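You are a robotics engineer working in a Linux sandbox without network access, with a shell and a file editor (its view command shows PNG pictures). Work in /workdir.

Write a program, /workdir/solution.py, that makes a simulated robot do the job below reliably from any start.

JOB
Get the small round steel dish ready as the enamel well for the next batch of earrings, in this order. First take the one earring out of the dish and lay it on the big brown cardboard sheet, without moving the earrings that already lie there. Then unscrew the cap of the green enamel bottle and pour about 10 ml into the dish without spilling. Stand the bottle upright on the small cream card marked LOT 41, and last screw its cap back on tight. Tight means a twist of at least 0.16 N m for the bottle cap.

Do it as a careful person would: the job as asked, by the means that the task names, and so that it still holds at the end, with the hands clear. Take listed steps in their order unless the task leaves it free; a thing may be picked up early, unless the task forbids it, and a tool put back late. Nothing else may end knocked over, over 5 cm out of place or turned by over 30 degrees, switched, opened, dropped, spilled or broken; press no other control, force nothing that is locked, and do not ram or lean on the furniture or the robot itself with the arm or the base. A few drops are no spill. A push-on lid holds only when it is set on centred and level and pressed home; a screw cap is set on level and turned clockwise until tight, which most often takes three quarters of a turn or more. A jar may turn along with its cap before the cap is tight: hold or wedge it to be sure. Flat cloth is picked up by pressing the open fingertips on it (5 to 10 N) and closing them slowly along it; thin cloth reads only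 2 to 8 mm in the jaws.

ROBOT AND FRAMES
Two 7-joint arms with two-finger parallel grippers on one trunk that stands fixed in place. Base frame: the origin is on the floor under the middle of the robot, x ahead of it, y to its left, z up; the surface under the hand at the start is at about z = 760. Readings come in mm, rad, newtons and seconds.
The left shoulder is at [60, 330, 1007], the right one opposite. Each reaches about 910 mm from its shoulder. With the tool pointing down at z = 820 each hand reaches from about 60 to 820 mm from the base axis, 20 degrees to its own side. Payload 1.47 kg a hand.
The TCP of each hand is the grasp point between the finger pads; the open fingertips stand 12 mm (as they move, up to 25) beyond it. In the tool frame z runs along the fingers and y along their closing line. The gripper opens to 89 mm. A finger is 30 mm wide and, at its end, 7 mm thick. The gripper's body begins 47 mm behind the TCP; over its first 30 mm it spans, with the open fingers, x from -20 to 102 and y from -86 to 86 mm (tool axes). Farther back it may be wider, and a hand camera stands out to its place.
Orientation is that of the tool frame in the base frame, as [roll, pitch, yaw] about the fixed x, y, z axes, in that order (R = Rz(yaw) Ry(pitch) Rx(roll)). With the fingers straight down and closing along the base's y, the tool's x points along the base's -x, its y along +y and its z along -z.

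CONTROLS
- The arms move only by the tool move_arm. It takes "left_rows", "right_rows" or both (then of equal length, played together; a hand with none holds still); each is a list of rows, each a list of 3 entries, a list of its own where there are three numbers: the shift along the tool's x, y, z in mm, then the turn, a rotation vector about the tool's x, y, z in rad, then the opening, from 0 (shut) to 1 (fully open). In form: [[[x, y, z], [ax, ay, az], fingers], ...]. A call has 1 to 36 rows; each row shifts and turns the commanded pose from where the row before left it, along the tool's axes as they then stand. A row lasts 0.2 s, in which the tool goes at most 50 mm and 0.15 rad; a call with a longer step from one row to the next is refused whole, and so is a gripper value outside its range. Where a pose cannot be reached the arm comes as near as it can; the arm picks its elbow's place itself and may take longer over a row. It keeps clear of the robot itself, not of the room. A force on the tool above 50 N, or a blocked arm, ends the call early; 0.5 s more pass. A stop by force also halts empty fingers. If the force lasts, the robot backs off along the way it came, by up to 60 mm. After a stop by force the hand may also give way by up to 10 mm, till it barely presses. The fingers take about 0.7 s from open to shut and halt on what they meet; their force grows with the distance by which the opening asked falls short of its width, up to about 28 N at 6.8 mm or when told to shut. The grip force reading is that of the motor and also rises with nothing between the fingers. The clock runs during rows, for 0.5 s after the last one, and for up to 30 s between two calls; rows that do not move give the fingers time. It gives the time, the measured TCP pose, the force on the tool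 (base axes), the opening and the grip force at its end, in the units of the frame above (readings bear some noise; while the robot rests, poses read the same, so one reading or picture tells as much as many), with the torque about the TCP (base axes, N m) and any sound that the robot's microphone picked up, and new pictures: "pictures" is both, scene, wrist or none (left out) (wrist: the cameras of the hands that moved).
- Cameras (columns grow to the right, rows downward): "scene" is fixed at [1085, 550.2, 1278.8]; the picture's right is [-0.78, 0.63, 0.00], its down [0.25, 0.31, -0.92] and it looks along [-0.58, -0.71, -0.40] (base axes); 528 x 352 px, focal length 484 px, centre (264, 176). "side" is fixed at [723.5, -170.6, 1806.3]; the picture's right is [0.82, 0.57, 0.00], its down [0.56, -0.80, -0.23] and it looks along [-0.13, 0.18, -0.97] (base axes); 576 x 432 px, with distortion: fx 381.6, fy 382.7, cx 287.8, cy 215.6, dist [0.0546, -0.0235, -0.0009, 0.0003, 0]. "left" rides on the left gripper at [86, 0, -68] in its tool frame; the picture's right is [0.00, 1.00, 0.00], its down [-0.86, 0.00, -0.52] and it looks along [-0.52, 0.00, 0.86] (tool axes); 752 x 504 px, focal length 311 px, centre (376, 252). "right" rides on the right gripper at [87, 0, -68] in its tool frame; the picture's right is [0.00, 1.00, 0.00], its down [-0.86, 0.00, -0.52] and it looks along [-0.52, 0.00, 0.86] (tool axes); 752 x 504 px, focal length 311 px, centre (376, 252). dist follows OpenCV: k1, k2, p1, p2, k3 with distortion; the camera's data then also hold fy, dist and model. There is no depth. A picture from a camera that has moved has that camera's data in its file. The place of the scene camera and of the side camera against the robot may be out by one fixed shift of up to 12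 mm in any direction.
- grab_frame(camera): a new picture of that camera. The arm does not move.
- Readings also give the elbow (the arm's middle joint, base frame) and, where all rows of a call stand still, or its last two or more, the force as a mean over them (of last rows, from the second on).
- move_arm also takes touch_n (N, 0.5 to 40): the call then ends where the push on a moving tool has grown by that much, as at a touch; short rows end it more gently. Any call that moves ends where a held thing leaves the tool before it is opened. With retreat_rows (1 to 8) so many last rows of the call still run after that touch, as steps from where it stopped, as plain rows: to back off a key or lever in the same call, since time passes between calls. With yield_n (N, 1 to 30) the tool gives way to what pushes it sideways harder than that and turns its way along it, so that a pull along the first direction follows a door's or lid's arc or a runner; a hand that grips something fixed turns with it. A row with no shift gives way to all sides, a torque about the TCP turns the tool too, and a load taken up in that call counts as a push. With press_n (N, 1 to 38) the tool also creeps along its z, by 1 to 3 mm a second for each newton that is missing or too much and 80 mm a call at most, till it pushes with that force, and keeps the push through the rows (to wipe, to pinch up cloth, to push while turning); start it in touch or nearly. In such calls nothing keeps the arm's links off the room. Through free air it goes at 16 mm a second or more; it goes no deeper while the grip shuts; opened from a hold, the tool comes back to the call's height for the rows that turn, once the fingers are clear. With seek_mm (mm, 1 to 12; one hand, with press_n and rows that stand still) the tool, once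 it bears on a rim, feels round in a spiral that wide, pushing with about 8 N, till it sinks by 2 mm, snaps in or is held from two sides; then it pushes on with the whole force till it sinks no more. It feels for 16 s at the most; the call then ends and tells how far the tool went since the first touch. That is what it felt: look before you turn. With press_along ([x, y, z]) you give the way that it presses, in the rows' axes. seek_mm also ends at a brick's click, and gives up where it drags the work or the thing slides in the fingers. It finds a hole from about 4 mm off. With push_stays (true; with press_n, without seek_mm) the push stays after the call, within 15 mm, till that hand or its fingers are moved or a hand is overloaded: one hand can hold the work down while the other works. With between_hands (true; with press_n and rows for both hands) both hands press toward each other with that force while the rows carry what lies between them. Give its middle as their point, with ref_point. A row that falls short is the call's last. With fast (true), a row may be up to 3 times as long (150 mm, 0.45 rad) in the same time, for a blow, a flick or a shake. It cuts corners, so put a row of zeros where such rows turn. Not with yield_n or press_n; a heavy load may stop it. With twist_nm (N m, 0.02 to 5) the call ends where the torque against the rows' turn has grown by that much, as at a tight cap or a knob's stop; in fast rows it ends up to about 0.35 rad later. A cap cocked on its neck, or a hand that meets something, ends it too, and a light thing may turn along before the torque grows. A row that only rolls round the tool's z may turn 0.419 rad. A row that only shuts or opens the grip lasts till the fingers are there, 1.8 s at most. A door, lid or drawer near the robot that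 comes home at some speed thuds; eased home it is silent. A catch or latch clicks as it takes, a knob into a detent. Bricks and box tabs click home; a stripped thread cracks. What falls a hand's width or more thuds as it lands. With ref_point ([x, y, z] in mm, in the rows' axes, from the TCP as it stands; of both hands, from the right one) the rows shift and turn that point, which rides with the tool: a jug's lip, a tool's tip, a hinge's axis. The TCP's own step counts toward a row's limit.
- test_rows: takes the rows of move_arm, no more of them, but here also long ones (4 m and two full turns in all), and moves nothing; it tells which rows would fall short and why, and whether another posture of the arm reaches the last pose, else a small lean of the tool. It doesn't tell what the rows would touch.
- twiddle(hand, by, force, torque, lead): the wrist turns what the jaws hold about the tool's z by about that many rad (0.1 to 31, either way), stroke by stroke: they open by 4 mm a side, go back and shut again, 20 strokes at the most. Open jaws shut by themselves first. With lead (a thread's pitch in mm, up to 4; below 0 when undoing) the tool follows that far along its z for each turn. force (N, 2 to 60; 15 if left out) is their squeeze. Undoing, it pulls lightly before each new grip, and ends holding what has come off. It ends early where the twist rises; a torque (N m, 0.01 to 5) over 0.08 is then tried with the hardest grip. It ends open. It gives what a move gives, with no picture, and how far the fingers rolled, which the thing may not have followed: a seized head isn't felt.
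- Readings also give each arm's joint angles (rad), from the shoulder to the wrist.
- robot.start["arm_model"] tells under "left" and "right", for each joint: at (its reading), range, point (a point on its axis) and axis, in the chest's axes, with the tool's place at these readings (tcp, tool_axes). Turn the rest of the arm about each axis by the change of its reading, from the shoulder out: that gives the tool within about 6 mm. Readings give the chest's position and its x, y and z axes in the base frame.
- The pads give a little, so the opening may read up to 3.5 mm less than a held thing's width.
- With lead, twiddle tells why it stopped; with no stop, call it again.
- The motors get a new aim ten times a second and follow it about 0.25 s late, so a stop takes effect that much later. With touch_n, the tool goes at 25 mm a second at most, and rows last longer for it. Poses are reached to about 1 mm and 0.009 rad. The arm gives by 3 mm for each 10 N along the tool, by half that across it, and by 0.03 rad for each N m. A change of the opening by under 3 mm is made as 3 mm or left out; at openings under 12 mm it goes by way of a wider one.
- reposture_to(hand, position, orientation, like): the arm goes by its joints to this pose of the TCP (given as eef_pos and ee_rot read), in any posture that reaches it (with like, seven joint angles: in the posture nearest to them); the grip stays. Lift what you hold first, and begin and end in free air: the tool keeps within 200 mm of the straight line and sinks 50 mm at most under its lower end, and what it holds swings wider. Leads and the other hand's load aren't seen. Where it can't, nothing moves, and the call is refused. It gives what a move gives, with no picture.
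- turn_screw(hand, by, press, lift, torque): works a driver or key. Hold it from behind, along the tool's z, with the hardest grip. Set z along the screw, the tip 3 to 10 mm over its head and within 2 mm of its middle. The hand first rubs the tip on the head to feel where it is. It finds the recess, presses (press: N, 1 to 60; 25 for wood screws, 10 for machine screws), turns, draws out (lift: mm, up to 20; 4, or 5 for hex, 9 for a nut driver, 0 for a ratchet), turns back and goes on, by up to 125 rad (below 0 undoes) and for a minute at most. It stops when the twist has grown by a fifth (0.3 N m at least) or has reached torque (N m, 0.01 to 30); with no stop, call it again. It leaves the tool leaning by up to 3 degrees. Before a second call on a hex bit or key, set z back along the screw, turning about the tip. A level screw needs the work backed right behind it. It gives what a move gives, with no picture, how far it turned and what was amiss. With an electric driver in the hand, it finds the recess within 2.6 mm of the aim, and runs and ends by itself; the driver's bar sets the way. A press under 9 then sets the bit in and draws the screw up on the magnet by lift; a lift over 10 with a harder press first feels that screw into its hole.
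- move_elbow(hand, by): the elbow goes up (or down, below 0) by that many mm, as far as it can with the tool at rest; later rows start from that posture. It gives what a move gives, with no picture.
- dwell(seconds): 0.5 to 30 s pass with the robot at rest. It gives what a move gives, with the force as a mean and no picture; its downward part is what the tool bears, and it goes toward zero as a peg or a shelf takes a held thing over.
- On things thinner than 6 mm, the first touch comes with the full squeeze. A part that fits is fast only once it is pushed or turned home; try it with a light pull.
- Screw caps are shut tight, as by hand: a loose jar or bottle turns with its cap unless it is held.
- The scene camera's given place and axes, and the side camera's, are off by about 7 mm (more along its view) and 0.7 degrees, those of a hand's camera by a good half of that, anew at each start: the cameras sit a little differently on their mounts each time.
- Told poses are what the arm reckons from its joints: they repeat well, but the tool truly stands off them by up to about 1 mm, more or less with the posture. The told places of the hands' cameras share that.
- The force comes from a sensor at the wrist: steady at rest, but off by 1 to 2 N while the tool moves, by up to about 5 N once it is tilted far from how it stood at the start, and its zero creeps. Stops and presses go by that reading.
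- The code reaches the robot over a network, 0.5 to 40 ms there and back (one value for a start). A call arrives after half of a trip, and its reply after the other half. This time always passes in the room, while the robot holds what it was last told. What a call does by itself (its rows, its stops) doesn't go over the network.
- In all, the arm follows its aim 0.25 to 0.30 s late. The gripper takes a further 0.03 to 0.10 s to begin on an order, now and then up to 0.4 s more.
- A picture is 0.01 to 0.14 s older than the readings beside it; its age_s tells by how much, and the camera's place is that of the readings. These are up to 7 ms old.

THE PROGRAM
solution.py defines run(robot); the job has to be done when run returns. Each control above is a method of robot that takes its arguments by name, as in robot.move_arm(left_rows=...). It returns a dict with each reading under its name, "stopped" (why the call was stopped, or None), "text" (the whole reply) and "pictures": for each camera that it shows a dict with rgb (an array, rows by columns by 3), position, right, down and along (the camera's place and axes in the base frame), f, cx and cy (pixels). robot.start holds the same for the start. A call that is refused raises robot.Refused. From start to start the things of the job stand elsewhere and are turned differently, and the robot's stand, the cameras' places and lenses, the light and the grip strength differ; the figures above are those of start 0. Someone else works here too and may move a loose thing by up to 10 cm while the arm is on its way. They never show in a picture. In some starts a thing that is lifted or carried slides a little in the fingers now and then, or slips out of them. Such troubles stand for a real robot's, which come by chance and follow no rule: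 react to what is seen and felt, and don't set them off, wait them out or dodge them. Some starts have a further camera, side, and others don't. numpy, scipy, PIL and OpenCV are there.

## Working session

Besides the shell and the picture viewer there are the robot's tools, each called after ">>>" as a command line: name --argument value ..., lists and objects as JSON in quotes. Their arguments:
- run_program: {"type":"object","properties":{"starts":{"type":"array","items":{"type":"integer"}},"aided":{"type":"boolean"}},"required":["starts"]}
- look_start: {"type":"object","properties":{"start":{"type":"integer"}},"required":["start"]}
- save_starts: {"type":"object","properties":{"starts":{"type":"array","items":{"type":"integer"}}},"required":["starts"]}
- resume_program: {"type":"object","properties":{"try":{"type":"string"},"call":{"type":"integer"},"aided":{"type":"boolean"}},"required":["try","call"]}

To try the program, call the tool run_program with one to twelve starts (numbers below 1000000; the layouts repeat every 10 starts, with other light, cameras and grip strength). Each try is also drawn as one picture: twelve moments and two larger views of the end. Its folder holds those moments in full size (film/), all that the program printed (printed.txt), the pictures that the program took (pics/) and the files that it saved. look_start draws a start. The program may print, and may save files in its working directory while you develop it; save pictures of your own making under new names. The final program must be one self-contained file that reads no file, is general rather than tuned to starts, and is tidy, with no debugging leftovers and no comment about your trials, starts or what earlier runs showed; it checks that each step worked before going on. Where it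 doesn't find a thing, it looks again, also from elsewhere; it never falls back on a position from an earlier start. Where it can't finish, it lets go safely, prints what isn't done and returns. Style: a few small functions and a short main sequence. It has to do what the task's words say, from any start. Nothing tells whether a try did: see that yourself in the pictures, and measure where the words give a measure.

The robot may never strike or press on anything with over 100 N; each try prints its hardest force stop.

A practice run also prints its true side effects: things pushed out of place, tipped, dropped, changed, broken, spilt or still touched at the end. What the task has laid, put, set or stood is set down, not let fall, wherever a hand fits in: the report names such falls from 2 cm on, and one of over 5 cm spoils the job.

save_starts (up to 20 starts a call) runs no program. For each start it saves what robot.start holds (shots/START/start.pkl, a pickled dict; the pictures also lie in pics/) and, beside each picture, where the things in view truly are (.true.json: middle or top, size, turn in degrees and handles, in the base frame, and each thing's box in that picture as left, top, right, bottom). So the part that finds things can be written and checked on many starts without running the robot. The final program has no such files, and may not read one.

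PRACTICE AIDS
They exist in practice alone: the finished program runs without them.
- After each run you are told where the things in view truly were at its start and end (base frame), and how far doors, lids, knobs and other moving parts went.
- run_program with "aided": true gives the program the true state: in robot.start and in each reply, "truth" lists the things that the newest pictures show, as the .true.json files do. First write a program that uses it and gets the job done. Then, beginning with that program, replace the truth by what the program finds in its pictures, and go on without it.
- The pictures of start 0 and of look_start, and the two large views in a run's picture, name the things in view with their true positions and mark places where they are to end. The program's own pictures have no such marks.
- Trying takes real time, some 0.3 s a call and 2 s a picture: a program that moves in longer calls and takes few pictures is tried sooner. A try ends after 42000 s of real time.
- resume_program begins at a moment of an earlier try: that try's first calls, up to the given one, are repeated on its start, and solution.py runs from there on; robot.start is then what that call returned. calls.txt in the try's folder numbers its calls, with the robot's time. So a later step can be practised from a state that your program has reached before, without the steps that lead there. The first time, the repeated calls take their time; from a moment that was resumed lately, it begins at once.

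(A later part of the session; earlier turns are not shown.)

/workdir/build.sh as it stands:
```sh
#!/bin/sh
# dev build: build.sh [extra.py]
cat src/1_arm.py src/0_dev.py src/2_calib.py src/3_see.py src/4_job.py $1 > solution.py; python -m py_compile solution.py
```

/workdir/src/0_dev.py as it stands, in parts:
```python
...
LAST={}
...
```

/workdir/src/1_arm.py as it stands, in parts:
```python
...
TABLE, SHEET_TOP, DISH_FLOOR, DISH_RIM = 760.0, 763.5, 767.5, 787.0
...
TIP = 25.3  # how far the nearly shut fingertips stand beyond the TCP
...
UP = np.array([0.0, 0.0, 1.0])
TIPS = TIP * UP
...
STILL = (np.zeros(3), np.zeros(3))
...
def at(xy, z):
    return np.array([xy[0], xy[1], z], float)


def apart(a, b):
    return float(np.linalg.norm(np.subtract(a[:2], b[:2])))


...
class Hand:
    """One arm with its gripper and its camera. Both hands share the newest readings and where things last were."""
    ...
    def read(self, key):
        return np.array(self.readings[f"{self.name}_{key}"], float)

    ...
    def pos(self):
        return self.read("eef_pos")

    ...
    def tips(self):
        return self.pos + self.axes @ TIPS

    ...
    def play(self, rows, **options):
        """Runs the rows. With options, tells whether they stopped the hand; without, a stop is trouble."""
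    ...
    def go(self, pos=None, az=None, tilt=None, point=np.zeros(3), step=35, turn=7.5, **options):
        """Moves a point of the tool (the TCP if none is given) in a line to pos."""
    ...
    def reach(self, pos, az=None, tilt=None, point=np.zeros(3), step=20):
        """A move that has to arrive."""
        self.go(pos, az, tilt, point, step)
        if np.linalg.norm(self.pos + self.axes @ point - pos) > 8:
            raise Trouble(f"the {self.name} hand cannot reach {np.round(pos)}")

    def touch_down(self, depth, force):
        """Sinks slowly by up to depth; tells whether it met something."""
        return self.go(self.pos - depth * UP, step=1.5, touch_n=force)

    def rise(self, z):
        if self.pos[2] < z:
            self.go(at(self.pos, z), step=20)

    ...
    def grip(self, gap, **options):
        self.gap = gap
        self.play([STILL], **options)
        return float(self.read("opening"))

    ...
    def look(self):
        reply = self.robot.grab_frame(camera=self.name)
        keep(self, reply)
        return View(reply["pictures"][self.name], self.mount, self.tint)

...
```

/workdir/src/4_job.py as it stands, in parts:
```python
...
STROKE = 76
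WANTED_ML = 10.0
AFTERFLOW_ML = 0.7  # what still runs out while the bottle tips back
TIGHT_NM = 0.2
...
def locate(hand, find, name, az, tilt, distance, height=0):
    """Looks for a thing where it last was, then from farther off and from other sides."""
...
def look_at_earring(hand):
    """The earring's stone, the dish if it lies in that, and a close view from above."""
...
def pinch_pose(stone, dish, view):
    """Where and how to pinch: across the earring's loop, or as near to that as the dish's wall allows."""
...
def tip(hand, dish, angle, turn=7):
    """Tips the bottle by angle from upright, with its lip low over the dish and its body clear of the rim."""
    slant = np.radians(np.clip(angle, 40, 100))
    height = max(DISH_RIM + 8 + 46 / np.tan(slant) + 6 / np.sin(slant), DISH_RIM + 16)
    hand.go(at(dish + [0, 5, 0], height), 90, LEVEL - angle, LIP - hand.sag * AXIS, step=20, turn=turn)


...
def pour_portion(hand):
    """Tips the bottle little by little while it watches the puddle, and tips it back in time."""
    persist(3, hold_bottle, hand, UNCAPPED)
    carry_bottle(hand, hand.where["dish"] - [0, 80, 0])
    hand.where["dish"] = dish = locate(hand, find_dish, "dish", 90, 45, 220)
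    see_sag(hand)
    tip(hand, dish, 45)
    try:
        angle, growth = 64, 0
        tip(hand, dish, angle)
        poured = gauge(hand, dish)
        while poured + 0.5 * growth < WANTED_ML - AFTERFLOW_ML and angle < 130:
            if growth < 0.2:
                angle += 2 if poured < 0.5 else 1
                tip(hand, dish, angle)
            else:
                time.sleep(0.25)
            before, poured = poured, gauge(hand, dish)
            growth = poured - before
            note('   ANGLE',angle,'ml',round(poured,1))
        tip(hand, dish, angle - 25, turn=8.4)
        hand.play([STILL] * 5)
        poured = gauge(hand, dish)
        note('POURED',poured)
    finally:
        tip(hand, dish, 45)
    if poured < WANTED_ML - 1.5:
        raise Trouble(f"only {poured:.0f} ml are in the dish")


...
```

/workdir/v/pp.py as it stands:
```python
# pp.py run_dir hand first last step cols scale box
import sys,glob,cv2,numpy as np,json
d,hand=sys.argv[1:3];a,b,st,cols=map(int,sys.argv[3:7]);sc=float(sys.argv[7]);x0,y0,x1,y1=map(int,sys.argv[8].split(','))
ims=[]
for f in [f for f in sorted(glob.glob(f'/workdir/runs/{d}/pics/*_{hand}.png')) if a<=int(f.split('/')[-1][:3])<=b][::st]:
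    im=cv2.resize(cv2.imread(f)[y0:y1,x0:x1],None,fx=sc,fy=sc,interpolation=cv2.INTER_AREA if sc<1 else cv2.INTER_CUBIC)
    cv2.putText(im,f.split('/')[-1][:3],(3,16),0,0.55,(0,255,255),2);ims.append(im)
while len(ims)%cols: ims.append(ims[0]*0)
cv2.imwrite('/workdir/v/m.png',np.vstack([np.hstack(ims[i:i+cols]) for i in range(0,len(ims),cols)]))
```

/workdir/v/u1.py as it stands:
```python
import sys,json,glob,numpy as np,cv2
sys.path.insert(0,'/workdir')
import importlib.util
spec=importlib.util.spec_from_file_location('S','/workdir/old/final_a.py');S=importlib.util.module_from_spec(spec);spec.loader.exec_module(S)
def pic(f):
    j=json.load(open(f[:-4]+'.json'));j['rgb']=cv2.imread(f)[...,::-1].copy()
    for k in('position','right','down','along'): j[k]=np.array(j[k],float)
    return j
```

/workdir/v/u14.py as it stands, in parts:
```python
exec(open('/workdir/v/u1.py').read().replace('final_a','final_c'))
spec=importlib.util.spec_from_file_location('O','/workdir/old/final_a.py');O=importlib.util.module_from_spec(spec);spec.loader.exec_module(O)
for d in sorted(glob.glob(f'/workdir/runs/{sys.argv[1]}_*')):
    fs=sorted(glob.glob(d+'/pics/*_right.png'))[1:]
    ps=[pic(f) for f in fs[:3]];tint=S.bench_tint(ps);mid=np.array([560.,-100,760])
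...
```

View /workdir/v/m.png

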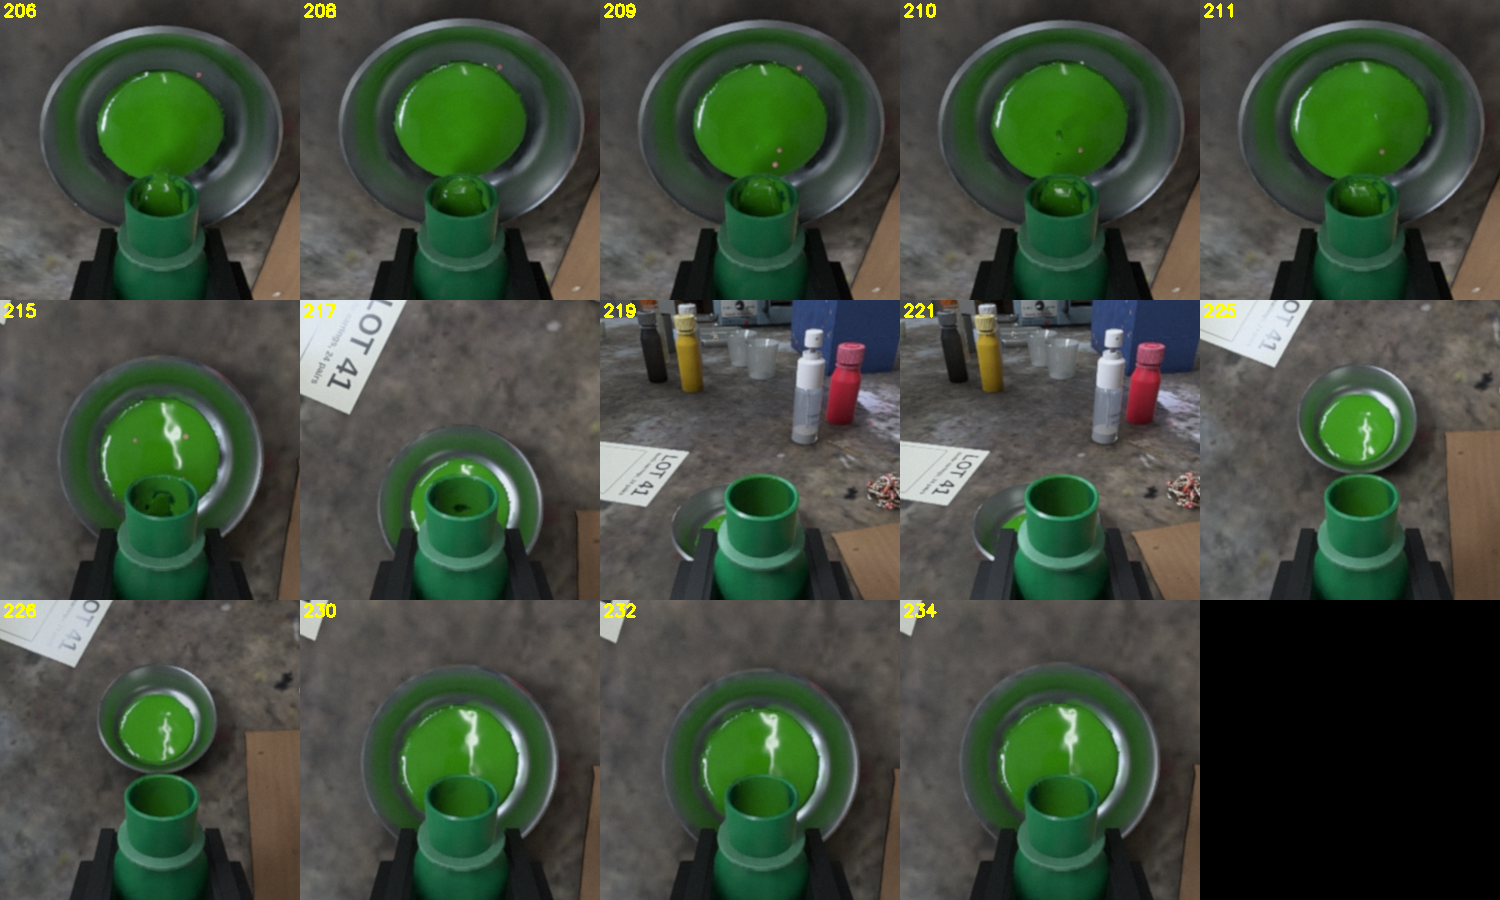

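```bash
cd /workdir && python v/pp.py 044_start113 right 30 140 1 6 0.6 176,40,576,420; awk '$1>20 && $1<80{printf "%s:%s%s ",$1,$2,($4=="grab_frame"?"g":($4=="dwell"?"d":""))}' runs/044_start113/calls.txt
```

```text
21:32.0 22:33.2d 23:33.2g 24:36.9 25:38.1d 26:38.1g 27:39.7 28:40.9d 29:40.9g 30:42.6 31:43.9d 32:43.9g 33:44.6 34:45.9d 35:45.9g 36:46.7 37:48.2 38:48.2g 39:50.2 40:52.1 41:53.2 42:54.4 43:55.3 44:56.8 45:56.9g 46:58.2 47:61.1 48:61.9 49:62.8 50:64.0 51:64.9 52:66.1d 53:66.1g 54:67.5 55:68.7d 56:68.7g 57:70.0 58:71.2d 59:71.2g 60:72.0 61:73.7 62:74.9d 63:74.9g 64:76.7 65:77.9d 66:78.0g 67:79.1 68:80.3d 69:80.4g 70:81.6 71:82.8d 72:82.8g 73:83.7 74:84.9 75:84.9g 76:85.6 77:88.2 78:89.4d 79:89.4g 
```

View /workdir/v/m.png

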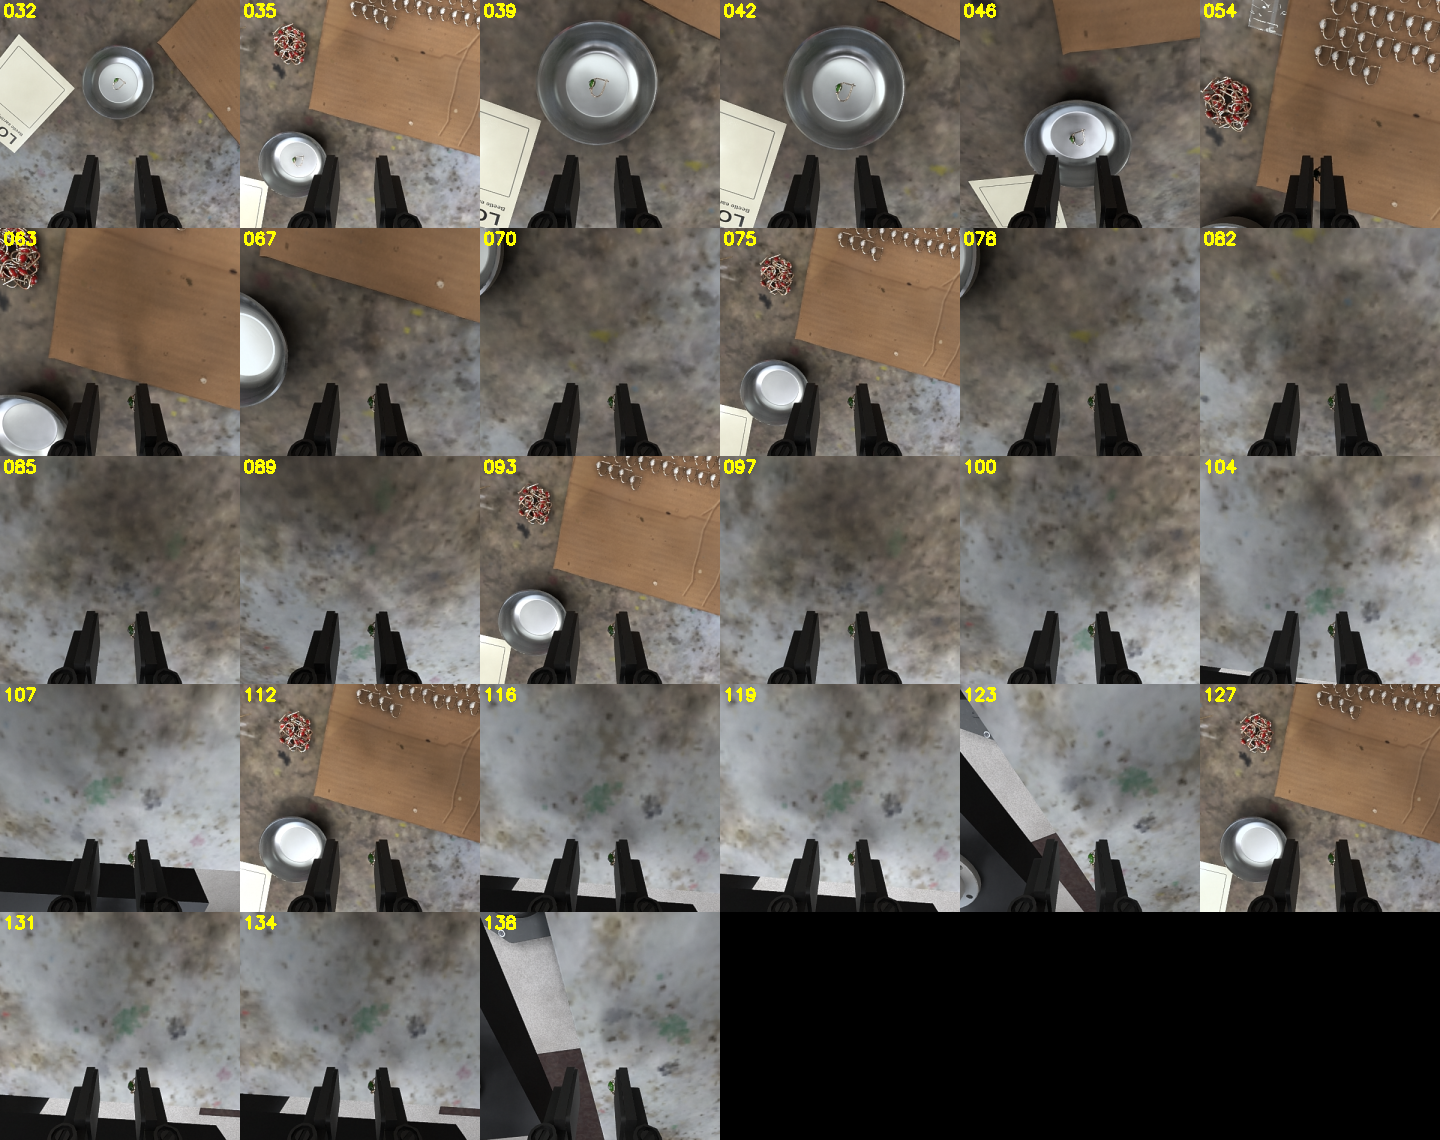

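```bash
cd /workdir && python v/pp.py 044_start113 right 54 70 1 4 4 326,280,426,380; cp v/m.png v/m1.png; python v/pp.py 044_start118 right 38 220 1 8 0.5 176,40,576,420; awk '$1>34 && $1<150{printf "%s:%s%s ",$1,$2,($4=="grab_frame"?"g":($4=="dwell"?"d":""))}' runs/044_start118/calls.txt
```

```text
35:46.1g 36:47.0 37:49.0 38:49.1g 39:51.1 40:53.0 41:54.2 42:55.3 43:56.2 44:58.0 45:58.8 46:60.3 47:61.5d 48:61.6g 49:62.8 50:64.0d 51:64.1g 52:65.3 53:66.5d 54:66.5g 55:67.3 56:70.3 57:70.3g 58:72.2 59:73.2 60:76.5 61:77.7d 62:77.7g 63:79.2 64:80.4d 65:80.5g 66:81.3 67:82.5d 68:82.5g 69:83.3 70:86.7 71:86.8g 72:88.7 73:89.7 74:93.2 75:94.5d 76:94.5g 77:95.9 78:97.2d 79:97.2g 80:98.0 81:99.2d 82:99.2g 83:100.1 84:103.2 85:103.3g 86:105.2 87:106.2 88:109.4 89:110.6d 90:110.6g 91:112.0 92:113.3d 93:113.3g 94:114.1 95:115.3d 96:115.3g 97:116.2 98:119.5 99:119.6g 100:121.5 101:122.5 102:125.9 103:127.1d 104:127.1g 105:128.8 106:130.0d 107:130.0g 108:130.8 109:132.1d 110:132.1g 111:132.9 112:136.3 113:136.3g 114:138.7 115:140.1 116:141.3 117:142.5 118:143.5 119:146.7 120:146.7g 121:148.1 122:150.7 123:151.5 124:152.4 125:153.4 126:154.6 127:155.8d 128:155.8g 129:157.4 130:158.7d 131:158.7g 132:160.3 133:161.5d 134:161.6g 135:163.6 136:164.8d 137:164.8g 138:166.9 139:168.1d 140:168.1g 141:170.3 142:171.5d 143:171.5g 144:173.3 145:174.5d 146:174.5g 147:175.9 148:177.1d 149:177.2g 
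```

View /workdir/v/m1.png

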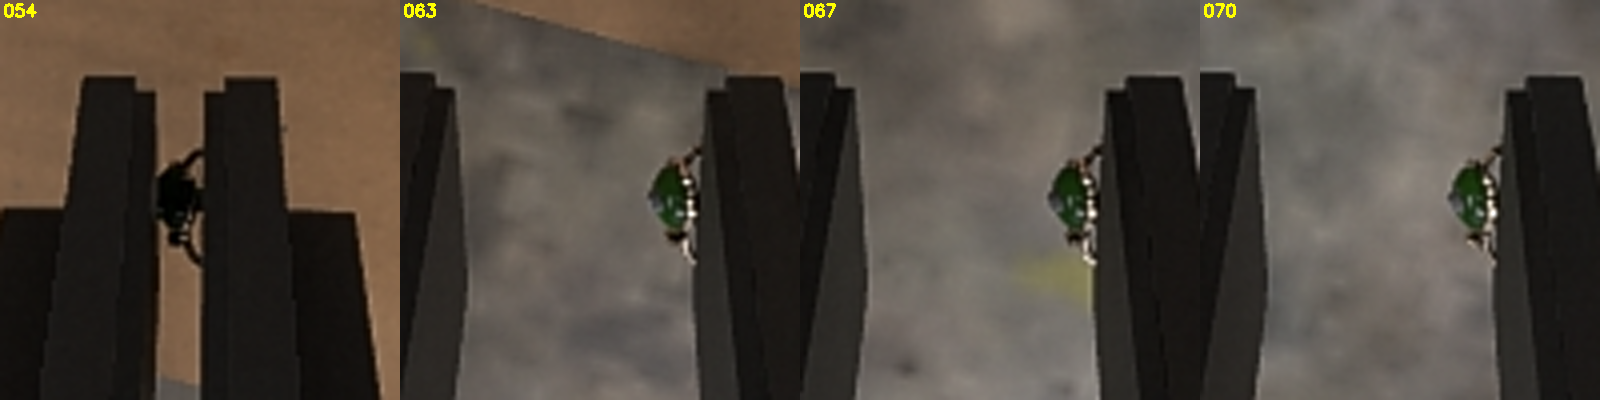

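View /workdir/v/m.png

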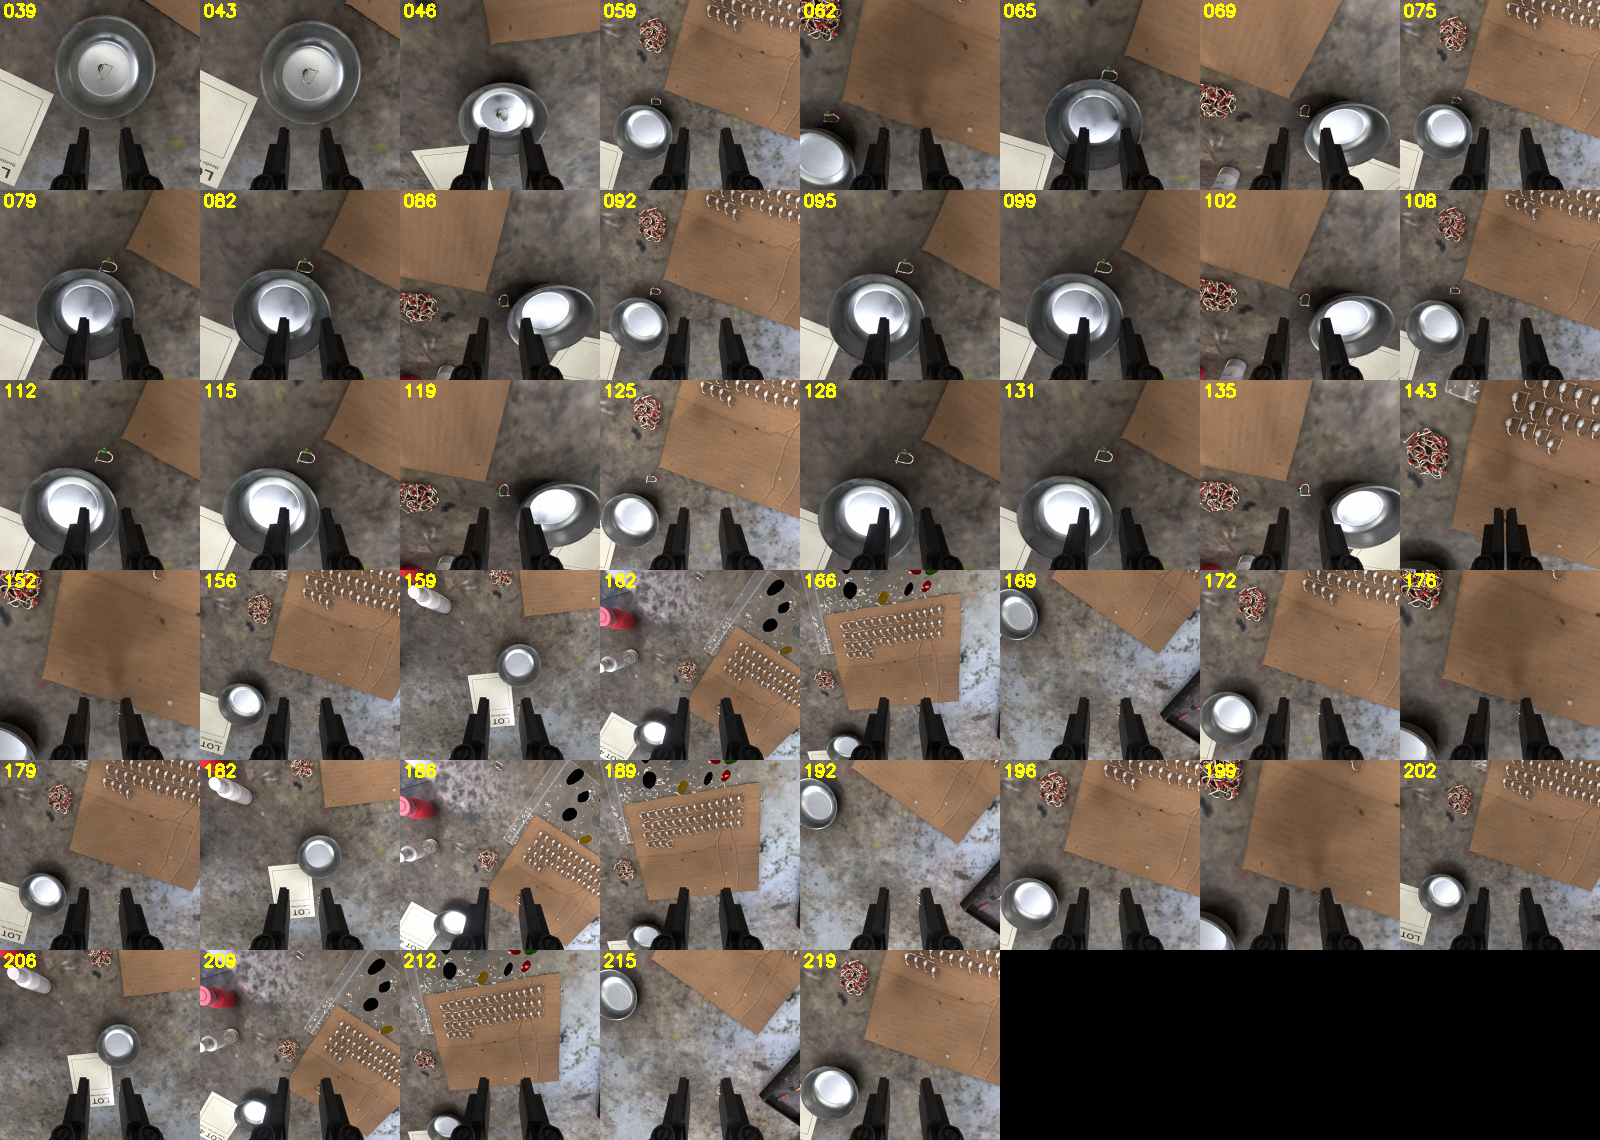

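```bash
cd /workdir && python - <<'EOF'
def sub(f,a,b):
    s=open(f).read(); assert s.count(a)==1,(f,a); open(f,'w').write(s.replace(a,b))
f='src/4_job.py'
sub(f,"AFTERFLOW_ML = 0.7  #","AFTERFLOW_ML = 0.5  #")
sub(f,"        tip(hand, dish, angle - 25, turn=8.4)\n","        tip(hand, dish, BRINK, turn=8.4)\n")
sub(f,"        angle, growth = 64, 0\n","        angle, growth = BRINK, 0\n")
sub(f,"WANTED_ML = 10.0\n","BRINK = 66  # tipped this far, the bottle does not yet run and the camera sees past it into the dish\nWANTED_ML = 10.0\n")
sub(f,"if poured < WANTED_ML - 1.5:","if poured < WANTED_ML - 2:")
EOF
cat e12.py; cat dev.py | head -50; grep -n "variant\|VAR" e14.py | head
```

```text
def tr(name):
    c=[x for x in LAST['truth'] or [] if x['name']==name];return c[0] if c else None
def out(*a):
    with open('res.txt','a') as f: print(*a,file=f)
VARS=[('A',90,4,0,22),('B',90,12,0,22),('C',25,4,0,24),('D',45,4,0,24),('E',10,4,0,24),('G',90,4,11,22),('H',25,10,0,24)]
def trials(left,right,where):
    h=right;h.gap=24
    where["dish"] = locate(right, find_dish, "dish", where["dish"], 45, 15, 220)
    where["earring"] = at(where["dish"], DISH_FLOOR + 2.5)
    k0=int(abs(h.mount[0])*1000)
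    for n in range(14):
        name,alpha,press,shut,gap=VARS[(n+k0)%len(VARS)]
        h.gap=gap
        stone,floor,view=look_at_earring(h,where);e0=tr('green earring');d=np.array(tr('steel dish')['centre'])
        middle,az=earring_pose(view,stone);flip=LAST['flip']
        off=apart(e0['centre'],d)
        haz=(az+flip*(alpha-90)+60)%180-60
        if off>3: middle=middle+(d-middle)*[1,1,0]*min(1,3/off)
        h.rise(835);h.reach(at(middle,820),haz,0)
        h.go(at(middle, floor + TIP + 8), step=5, touch_n=2.5);h.touch_down(16,1.5)
        h.play([STILL]*3,press_n=press);z0=h.pos[2]
        h.gap=shut;stop=h.play([STILL],press_n=press);why=(h.readings['stopped'] or '')[-200:][22:75];z1=h.pos[2];o1=h.read('opening')
        h.go(at(h.pos,815),step=10,twist_nm=5);h.go(at(d,815),20,0,twist_nm=5)
        h.look();e=tr('green earring');d=np.array(tr('steel dish')['centre'])
        rel=None if e is None else ((np.array(e['centre'])-h.pos)@h.axes).round(1).tolist()
        out(name,f"tilt0 {e0['tilt']} off {off:.0f} z0 {z0:.1f} jack {z1-z0:.1f} open {o1} {h.read('opening')} rel {rel} tilt {e and e['tilt']}",'HELD' if e and e['centre'][2]>780 else 'MISS',why)
        if e is None or e['centre'][2]>780:
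            h.go(at(d-[0,0,0],floor+TIP+12),step=5,touch_n=2.5);h.touch_down(20,1);h.go(h.pos+2*UP);h.grip(22,twist_nm=5)
        else: h.grip(22)
        where['earring']=at(d,770)
STEPS=(STEPS[0],('t',trials))
def resume(robot,src,i):
    readings=dict(robot.start);where={};left,right=Hand(robot,"left",readings,where),Hand(robot,"right",readings,where)
    w,left.mount,left.tint,right.mount,right.tint,left.gap,right.gap=pickle.load(open(f'/workdir/runs/{src}/state{i}.pkl','rb'))
    where.update(w);left.cargo,right.cargo='cap','bottle';return left,right
def out(*a):
    with open('res.txt','a') as f: print(*a,file=f)
def tr(name):
    c=[x for x in LAST['truth'] or [] if x['name']==name];return c[0] if c else None
def loose_cap():
    c=[x for x in LAST['truth'] or [] if x['name']=='bottle cap' and x['centre'][2]<800];return c[0] if c else None
SLIP=[]  # entries: [cargo, caller name, n-th such call, share of rows]
_play=Hand.play
def play(self,rows,**opt):
    names=[f.function for f in __import__('inspect').stack()[1:7]]
    if SLIP and self.holds and self.cargo==SLIP[0][0] and SLIP[0][1] in '/'.join(names):
        SLIP[0][2]-=1
        if SLIP[0][2]<=0:
            k=max(1,int(round(SLIP.pop(0)[3]*len(rows))));LAST.pop('aim',None)
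            if k>1: _play(self,rows[:k-1],**opt)
            out('slip',self.cargo,names[:4],self.tips.round())
            self.where[self.cargo]=at(self.tips,TABLE)
            part=[[list(map(float,rows[k-1][0])),list(map(float,rows[k-1][1])),0.62]]+[[[0,0,0],[0,0,0],0.62]]*2
            self.readings.update(self.robot.move_arm(**{f"{self.name}_rows":part},pictures='none'))
            self.where[self.cargo]=at(self.tips,TABLE)
            _play(self,[STILL])
            note('!! INJECTED SLIP',self.cargo)
            if not opt: raise Trouble('injected slip')
            return True
    return _play(self,rows,**opt)
Hand.play=play
def seed(left): return np.random.default_rng(int(abs(left.mount[0])*1e4))
5:VARS=[('P',90,4),('Q',14,4),('R',0,4),('T',90,1.5),('U',90,0),('S',14,8)]
26:        name,alpha,press=VARS[k%len(VARS)];k+=1
```

```bash
cd /workdir && cat > e25.py <<'EOF'


def tr(name):
    c=[x for x in LAST['truth'] or [] if x['name']==name];return c[0] if c else None
def out(*a):
    with open('res.txt','a') as f: print(*a,file=f)
GAPS=[15,14,13.5,13,12.5,12,11.5,11,10.5,10,9]
def trials(left,h):
    h.where["dish"] = dish = locate(h, find_dish, "dish", 45, 15, 220)
    h.where["earring"] = at(dish, DISH_FLOOR + 2.5);h.gap=24
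    for n,g in enumerate(GAPS):
        stone,dish,view=look_at_earring(h);e0=tr('green earring')
        if n==0: out(e0)
        spot,az=pinch_pose(stone,dish,view)
        h.rise(835);h.reach(at(spot,825),(az+80)%180-80,0)
        h.go(spot + TIPS + 6 * UP, step=5, touch_n=2.5);h.touch_down(14,1.5)
        h.play([STILL]*3,press_n=4);z0=h.pos[2]
        h.gap=g;h.play([STILL]*2,press_n=4);why=(h.readings['stopped'] or '')[-200:][22:75];z1=h.pos[2];o1=h.read('opening');f1=h.read('finger_force')
        h.go(at(h.pos,812),step=10,twist_nm=5)
        h.look();e=tr('green earring')
        rel=None if e is None else ((np.array(e['centre'])-h.tips)@h.axes).round(1).tolist()
        held=e is None or e['centre'][2]>776
        out(g,f"tilt0 {e0['tilt']} off {apart(e0['centre'],dish):.0f} jack {z1-z0:.1f} open {o1} {h.read('opening')} f {f1} {h.read('finger_force')} rel {rel} tilt {e and e['tilt']}",'HELD' if held else 'MISS',why)
        if held:
            h.go(at(dish,DISH_FLOOR+TIP+8),step=5,touch_n=2.5);h.touch_down(20,1);h.go(h.pos+1.5*UP)
        h.grip(24,twist_nm=5)
        h.where['earring']=at(dish,770)
STEPS=(STEPS[0],('t',trials))
EOF
./build.sh e25.py
```

```text
(no output)
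```

>>> run_program --starts '[113,118]' --aided true

```text
start 113: the program ran to its end; ended at 219 s after 201 calls; force stops 0; side effects: none; picture: runs/045_start113/film.png
truly, at the start (base frame, mm): green earring middle [640.0, -110.0, 769.0], turned 90.0 degrees; cardboard sheet middle [808.0, -233.0, 762.0], turned 90.0 degrees; green enamel bottle middle [875.0, 190.0, 806.0], turned -125.0 degrees; steel dish middle [640.0, -110.0, 774.0], turned 90.0 degrees; lot card middle [530.0, -30.0, 760.0], turned 90.0 degrees; bottle cap middle [565.0, 280.0, 852.0], turned 90.0 degrees; bottle cap middle [620.0, 225.0, 852.0], turned 90.0 degrees; black enamel bottle middle [565.0, 280.0, 808.0], turned 90.0 degrees; bottle cap middle [560.0, 400.0, 864.0], turned -90.0 degrees; yellow enamel bottle middle [620.0, 225.0, 808.0], turned 90.0 degrees; bottle cap middle [625.0, 335.0, 852.0], turned 90.0 degrees; white enamel bottle middle [625.0, 335.0, 808.0], turned 90.0 degrees; hardener bottle middle [560.0, 400.0, 814.0], turned -90.0 degrees; spray button middle [735.0, 37.0, 861.0], slid to -0.0 (shut 0.0, open 5.0); wooden stirrer middle [565.0, 497.0, 828.0], turned 90.0 degrees; mixing cup middle [735.0, 270.0, 786.0], turned 90.0 degrees
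truly, at the end (base frame, mm): green earring middle [631.0, -139.0, 769.0], turned 126.0 degrees; cardboard sheet middle [808.0, -233.0, 762.0], turned 90.0 degrees; green enamel bottle middle [875.0, 190.0, 806.0], turned -125.0 degrees; steel dish middle [636.0, -119.0, 774.0], turned 85.0 degrees; lot card middle [530.0, -30.0, 760.0], turned 90.0 degrees; red earring middle [763.0, -84.0, 762.0], turned -101.0 degrees; red earring middle [762.0, -83.0, 768.0], turned -22.0 degrees; red earring middle [763.0, -74.0, 772.0], turned -55.0 degrees; red earring middle [762.0, -73.0, 762.0], turned 94.0 degrees; red earring middle [776.0, -88.0, 771.0], turned 82.0 degrees; red earring middle [767.0, -62.0, 765.0], turned 136.0 degrees; red earring middle [776.0, -67.0, 770.0], turned -125.0 degrees; red earring middle [776.0, -84.0, 769.0], turned 25.0 degrees; red earring middle [781.0, -67.0, 767.0], turned 179.0 degrees; red earring middle [773.0, -62.0, 770.0], turned 30.0 degrees; red earring middle [782.0, -74.0, 765.0], turned -86.0 degrees
truly, parts that move: spray button slides from 0 (shut) to 5 (open) mm: -0 at the start, -0 to -0 on the way, -0 at the end
Done.

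start 118: the program ran to its end; ended at 231 s after 201 calls; force stops 0; side effects: none; picture: runs/045_start118/film.png
truly, at the start (base frame, mm): green earring middle [590.0, -60.0, 769.0], turned 90.0 degrees; cardboard sheet middle [758.0, -183.0, 762.0], turned 90.0 degrees; green enamel bottle middle [587.0, 220.0, 806.0], turned 35.0 degrees; steel dish middle [590.0, -60.0, 774.0], turned 90.0 degrees; lot card middle [480.0, 20.0, 760.0], turned 90.0 degrees; bottle cap middle [515.0, 330.0, 852.0], turned 90.0 degrees; bottle cap middle [570.0, 275.0, 852.0], turned 90.0 degrees; bottle cap middle [587.0, 220.0, 848.0], turned 35.0 degrees; black enamel bottle middle [515.0, 330.0, 808.0], turned 90.0 degrees; bottle cap middle [510.0, 450.0, 864.0], turned -90.0 degrees; bottle cap middle [575.0, 385.0, 852.0], turned 90.0 degrees; yellow enamel bottle middle [570.0, 275.0, 808.0], turned 90.0 degrees; white enamel bottle middle [575.0, 385.0, 808.0], turned 90.0 degrees; hardener bottle middle [510.0, 450.0, 814.0], turned -90.0 degrees; spray button middle [685.0, 87.0, 861.0], slid to -0.0 (shut 0.0, open 5.0); red earring middle [713.0, -24.0, 772.0], turned -55.0 degrees
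truly, at the end (base frame, mm): green earring middle [602.0, -90.0, 769.0], turned 33.0 degrees; cardboard sheet middle [758.0, -183.0, 762.0], turned 90.0 degrees; green enamel bottle middle [587.0, 220.0, 806.0], turned 35.0 degrees; steel dish middle [606.0, -72.0, 774.0], turned 91.0 degrees; lot card middle [480.0, 20.0, 760.0], turned 90.0 degrees; red earring middle [713.0, -34.0, 762.0], turned -101.0 degrees; red earring middle [712.0, -33.0, 768.0], turned -22.0 degrees; red earring middle [713.0, -24.0, 772.0], turned -55.0 degrees; red earring middle [715.0, -25.0, 769.0], turned -87.0 degrees; red earring middle [712.0, -23.0, 762.0], turned 94.0 degrees; red earring middle [716.0, -26.0, 764.0], turned -7.0 degrees; red earring middle [722.0, -35.0, 766.0], turned -49.0 degrees; red earring middle [726.0, -38.0, 771.0], turned 82.0 degrees; red earring middle [717.0, -12.0, 765.0], turned 136.0 degrees; red earring middle [726.0, -34.0, 769.0], turned 25.0 degrees; red earring middle [726.0, -17.0, 770.0], turned -125.0 degrees
truly, parts that move: spray button slides from 0 (shut) to 5 (open) mm: -0 at the start, -0 to -0 on the way, -0 at the end
Done.
```

```bash
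cd /workdir && cat runs/045_*/res.txt
```

```text
{'name': 'green earring', 'centre': [640.0, -110.0, 769.0], 'size': [15.0, 17.0, 6.0], 'yaw': 90.0, 'tilt': 14, 'foot_top_z': [764.0, 774.0]}
15 tilt0 14 off 1 jack 0.2 open 14.9 15.2 f 0.1 0.0 rel [0.9, 1.0, 14.8] tilt 14 MISS 
14 tilt0 14 off 8 jack 1.2 open 13.6 13.6 f 0.0 0.1 rel [0.5, 3.8, 15.3] tilt 14 MISS 
13.5 tilt0 14 off 15 jack 0.1 open 13.9 13.6 f 0.6 0.1 rel [8.2, 1.7, 15.4] tilt 14 MISS 
13 tilt0 14 off 15 jack 0.1 open 13.3 13.3 f 0.0 0.0 rel [7.1, 2.1, 15.6] tilt 14 MISS 
12.5 tilt0 14 off 16 jack 0.4 open 12.4 12.1 f 0.7 0.1 rel [-9.8, 2.5, 13.9] tilt 14 MISS 
12 tilt0 14 off 17 jack 2.0 open 8.7 12.1 f 6.7 0.0 rel [-9.6, 5.4, 12.3] tilt 14 MISS 
11.5 tilt0 14 off 17 jack 0.1 open 12.1 12.1 f 0.7 0.0 rel [-7.9, 3.5, 15.2] tilt 14 MISS 
11 tilt0 14 off 16 jack 0.1 open 12.1 10.8 f 1.6 0.1 rel [-8.8, 2.7, 14.7] tilt 14 MISS 
10.5 tilt0 14 off 16 jack 0.9 open 9.9 9.9 f 0.0 0.0 rel [-9.6, 3.9, 15.7] tilt 14 MISS 
10 tilt0 14 off 17 jack 1.8 open 6.8 10.5 f 6.3 0.1 rel [-11.7, 6.2, 13.5] tilt 14 MISS 
9 tilt0 14 off 21 jack 1.5 open 8.7 8.7 f 0.1 0.0 rel [-12.5, 3.5, 14.7] tilt 14 MISS 
{'name': 'green earring', 'centre': [590.0, -60.0, 769.0], 'size': [15.0, 17.0, 6.0], 'yaw': 90.0, 'tilt': 14, 'foot_top_z': [764.0, 774.0]}
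15 tilt0 14 off 1 jack 0.0 open 15.2 14.7 f 0.2 0.1 rel [-0.1, 0.1, 15.8] tilt 14 MISS 
14 tilt0 14 off 0 jack 0.2 open 14.0 14.0 f 0.1 0.1 rel [0.2, 1.2, 15.0] tilt 14 MISS 
13.5 tilt0 14 off 5 jack 0.0 open 14.5 14.0 f 1.2 0.0 rel [1.1, 1.0, 15.5] tilt 14 MISS 
13 tilt0 14 off 6 jack 0.0 open 12.9 12.4 f 1.2 0.0 rel [1.3, 1.3, 15.7] tilt 14 MISS 
12.5 tilt0 14 off 8 jack -0.1 open 12.9 12.9 f 0.8 0.0 rel [1.6, -0.0, 15.7] tilt 14 MISS 
12 tilt0 14 off 8 jack 0.3 open 12.9 12.9 f 0.1 0.0 rel [1.3, 1.6, 15.2] tilt 14 MISS 
11.5 tilt0 14 off 6 jack 0.5 open 10.8 9.9 f 1.9 0.1 rel [1.4, 2.2, 15.4] tilt 14 MISS 
11 tilt0 14 off 10 jack 1.3 open 8.5 10.8 f 4.2 0.1 rel [0.1, 3.6, 14.0] tilt 14 MISS 
10.5 tilt0 14 off 14 jack 0.3 open 10.8 9.9 f 2.5 0.0 rel [6.3, 2.0, 15.0] tilt 14 MISS 
10 tilt0 14 off 13 jack 1.7 open 8.5 9.2 f 4.4 0.0 rel [7.9, 3.7, 14.8] tilt 14 MISS 
9 tilt0 14 off 16 jack 2.0 open 7.6 8.7 f 7.3 0.0 rel [8.9, 3.5, 14.7] tilt 14 MISS 
```

```bash
cd /workdir; cat > v/u15.py <<'EOF'
exec(open('/workdir/v/u1.py').read())
ims=[]
for d in sorted(glob.glob('/workdir/runs/04[04]_*')):
    for f in sorted(glob.glob(d+'/pics/*_right.png'))[5:30]:
        im=cv2.imread(f)
        if im[312:330,365:369].mean()<45 and im[312:330,383:387].mean()<45 and im[290:330,345:350].mean()>50 :
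            c=cv2.resize(im[290:370,346:406],None,fx=3,fy=3,interpolation=cv2.INTER_CUBIC);c=(255*(c/255)**.6).astype(np.uint8)
            cv2.putText(c,d[-3:],(3,16),0,0.55,(0,255,255),2);ims.append(c);break
while len(ims)%10: ims.append(ims[0]*0)
cv2.imwrite('/workdir/v/m.png',np.vstack([np.hstack(ims[i:i+10]) for i in range(0,len(ims),10)]))
EOF
python v/u15.py; grep -h "pinch_earring.*gap 0>" runs/03[4-9]_*/log.txt | grep press_n | awk '{for(i=1;i<=NF;i++) if($i=="gap") printf "%s ", $(i+1)}'; echo; grep -h -A7 "pinch_earring.*touch_n': 1.5" runs/039_start71/log.txt | cut -c1-150
```

```text
0>5.0 0>5.8 0>12.0 0>4.8 0>5.6 0>6.1 0>5.3 0>5.7 0>6.1 0>6.5 0>5.9 0>5.5 0>5.7 0>6.0 0>5.6 0>5.5 0>13.2 0>5.6 0>5.9 0>5.9 0>6.1 0>5.5 
  40.6 r pinch_earring/touch_down go [640.0, -61.0, 785.0, -8.0, -0.0] err [-0.1, 0.6, 7.5] 0.2 gap 24>23.9 F [-0.3, 0.0, 0.5] Mz 0.0 E [238.0, -136.0
  41.7 r carry_earring/pinch_earring at [640.4, -59.8, 792.1] [-8.0, -0.0] gap 24>23.9 F [-1.8, -0.6, 4.6] Mz 0.01 E [238.0, -136.0, 1145.0] Q [0.97, 
  42.9 r pinch_earring/grip at [641.7, -60.2, 795.5] [-8.0, -0.0] gap 0>5.7 F [0.1, 0.0, 8.1] Mz 0.01 E [238.0, -136.0, 1146.0] Q [0.97, 0.96, -0.79, 
  43.8 r pinch_earring/rise go [642.0, -60.0, 826.0, -8.0, -0.0] SHORT err [-1.7, 0.1, -5.4] 0.3 gap 0>5.7 F [-0.3, 0.2, 0.0] Mz 0.0 E [235.0, -141.0,
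  45.5 r carry_earring/lay_earring go [754.0, -106.0, 800.0, 18.0, 20.0] err [-0.2, -1.4, -0.2] 0.4 gap 0>5.7 F [-0.2, -0.2, 0.0] Mz 0.0 E [264.0, -16
     TRUE green earring (753.0, -111.0, 799.0, 136.0, 47)
     TRUE steel dish (641.0, -57.0, 774.0, 90.0, 0)
    pic 12 carry_earring-lay_earring 
```

View /workdir/v/m.png

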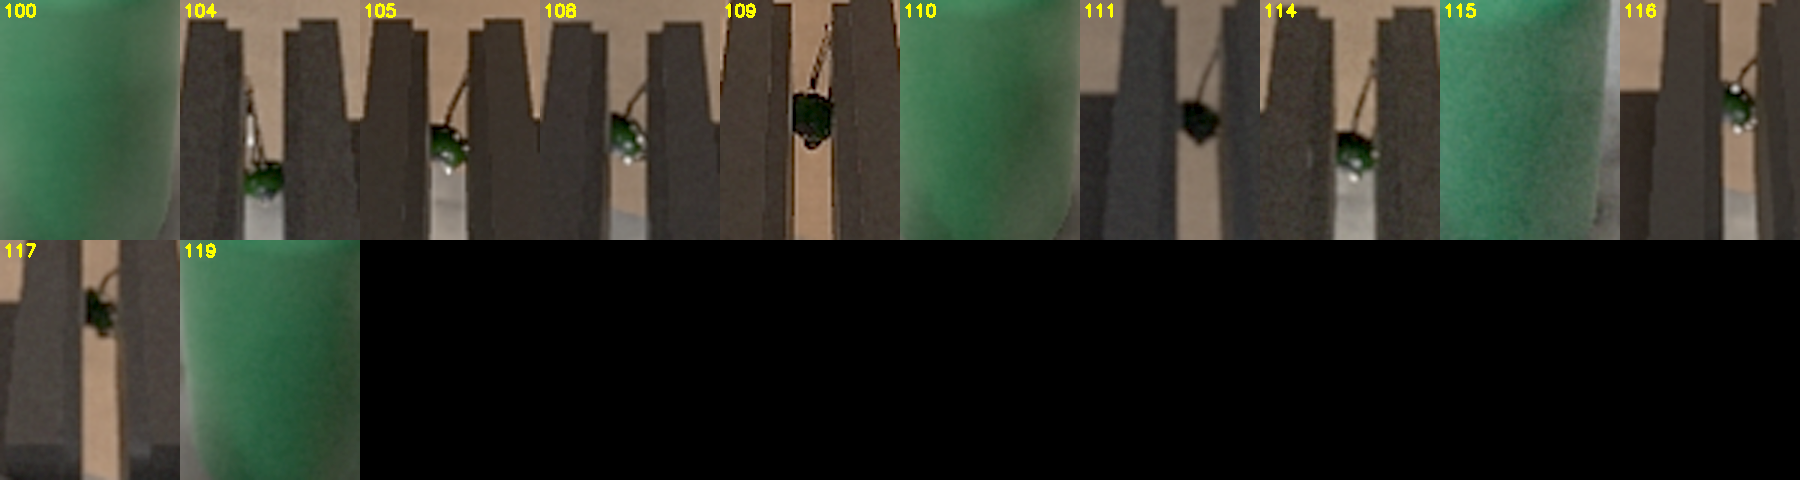

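```bash
cd /workdir && cat > e26.py <<'EOF'


def tr(name):
    c=[x for x in LAST['truth'] or [] if x['name']==name];return c[0] if c else None
def out(*a):
    with open('res.txt','a') as f: print(*a,file=f)
def state(h,tag):
    h.look();e=tr('green earring')
    rel=None if e is None else ((np.array(e['centre'])-h.tips)@h.axes).round(1).tolist()
    out(tag,'tips',h.tips.round(),'rel',rel,e and (e['centre'],e['yaw'],e['tilt']),'F',h.read('wrist_force'),(h.readings['stopped'] or '')[:60])
    return e is None or e['centre'][2]>780
def run(robot):
    h=Hand(robot,'right',dict(robot.start),{});h.gap=24;O=dict(twist_nm=5)
    P=np.array([480.,-200,TABLE]);h.rise(850);h.go(at(P,790),0,0,TIPS);state(h,'start')
    def down(n,tilt=0):
        h.go(at(P,790),0,tilt,TIPS);h.go(at(P,TABLE+(8 if tilt==0 else 16)),point=TIPS,step=5,touch_n=2);h.touch_down(20,1.5);h.play([STILL]*3,press_n=n);out('  down',h.tips.round(1))
    def up(tag):
        h.go(h.pos+30*UP,step=10,**O);return state(h,tag)
    def drag(v,n): h.play([(np.array(v,float)/5,np.zeros(3))]*5,press_n=n)
    h.grip(0,**O);out('  shut',h.read('opening'));state(h,'shut');h.grip(24,**O)
    if not state(h,'reopen'): return
    down(3)
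    if not up('press3'): return
    down(3);drag([25,0,0],3)
    if not up('drag+x'): return
    down(3);drag([0,20,0],3)
    if not up('drag+y'): return
    down(3);drag([0,-20,0],3)
    if not up('drag-y'): return
    down(10);drag([-30,0,0],10)
    if not up('drag-x10'): return
    h.grip(88,**O);state(h,'wide');h.grip(24,**O)
EOF
./build.sh e26.py
```

```text
(no output)
```

>>> resume_program --try "044_start113" --call 53 --aided true

```text
start 113: the program ran to its end; ended at 111 s after 44 calls; force stops 0; side effects: earring stock green is still touched; picture: runs/046_start113/film.png
truly, at the start (base frame, mm): green earring middle [640.0, -110.0, 769.0], turned 90.0 degrees; cardboard sheet middle [808.0, -233.0, 762.0], turned 90.0 degrees; green enamel bottle middle [875.0, 190.0, 806.0], turned -125.0 degrees; steel dish middle [640.0, -110.0, 774.0], turned 90.0 degrees; lot card middle [530.0, -30.0, 760.0], turned 90.0 degrees; bottle cap middle [565.0, 280.0, 852.0], turned 90.0 degrees; bottle cap middle [620.0, 225.0, 852.0], turned 90.0 degrees; black enamel bottle middle [565.0, 280.0, 808.0], turned 90.0 degrees; bottle cap middle [560.0, 400.0, 864.0], turned -90.0 degrees; yellow enamel bottle middle [620.0, 225.0, 808.0], turned 90.0 degrees; bottle cap middle [625.0, 335.0, 852.0], turned 90.0 degrees; white enamel bottle middle [625.0, 335.0, 808.0], turned 90.0 degrees; hardener bottle middle [560.0, 400.0, 814.0], turned -90.0 degrees; spray button middle [735.0, 37.0, 861.0], slid to -0.0 (shut 0.0, open 5.0); wooden stirrer middle [565.0, 497.0, 828.0], turned 90.0 degrees; mixing cup middle [735.0, 270.0, 786.0], turned 90.0 degrees
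truly, at the end (base frame, mm): green earring middle [448.0, -215.0, 789.0], turned 82.0 degrees; cardboard sheet middle [809.0, -233.0, 762.0], turned 90.0 degrees; green enamel bottle middle [875.0, 190.0, 806.0], turned -125.0 degrees; steel dish middle [642.0, -105.0, 774.0], turned 90.0 degrees; lot card middle [530.0, -30.0, 760.0], turned 90.0 degrees; bottle cap middle [565.0, 280.0, 852.0], turned 90.0 degrees; bottle cap middle [560.0, 400.0, 864.0], turned -90.0 degrees; black enamel bottle middle [565.0, 280.0, 808.0], turned 90.0 degrees; hardener bottle middle [560.0, 400.0, 814.0], turned -90.0 degrees; bottle cap middle [620.0, 225.0, 852.0], turned 90.0 degrees; bottle cap middle [625.0, 335.0, 852.0], turned 90.0 degrees; yellow enamel bottle middle [620.0, 225.0, 808.0], turned 90.0 degrees; white enamel bottle middle [625.0, 335.0, 808.0], turned 90.0 degrees; wooden stirrer middle [565.0, 497.0, 828.0], turned 90.0 degrees; stick tin middle [565.0, 480.0, 795.0], turned 90.0 degrees; cigarette butt middle [625.0, -490.0, 767.0], turned -20.0 degrees
truly, parts that move: spray button slides from 0 (shut) to 5 (open) mm: -0 at the start, -0 to -0 on the way, -0 at the end
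```

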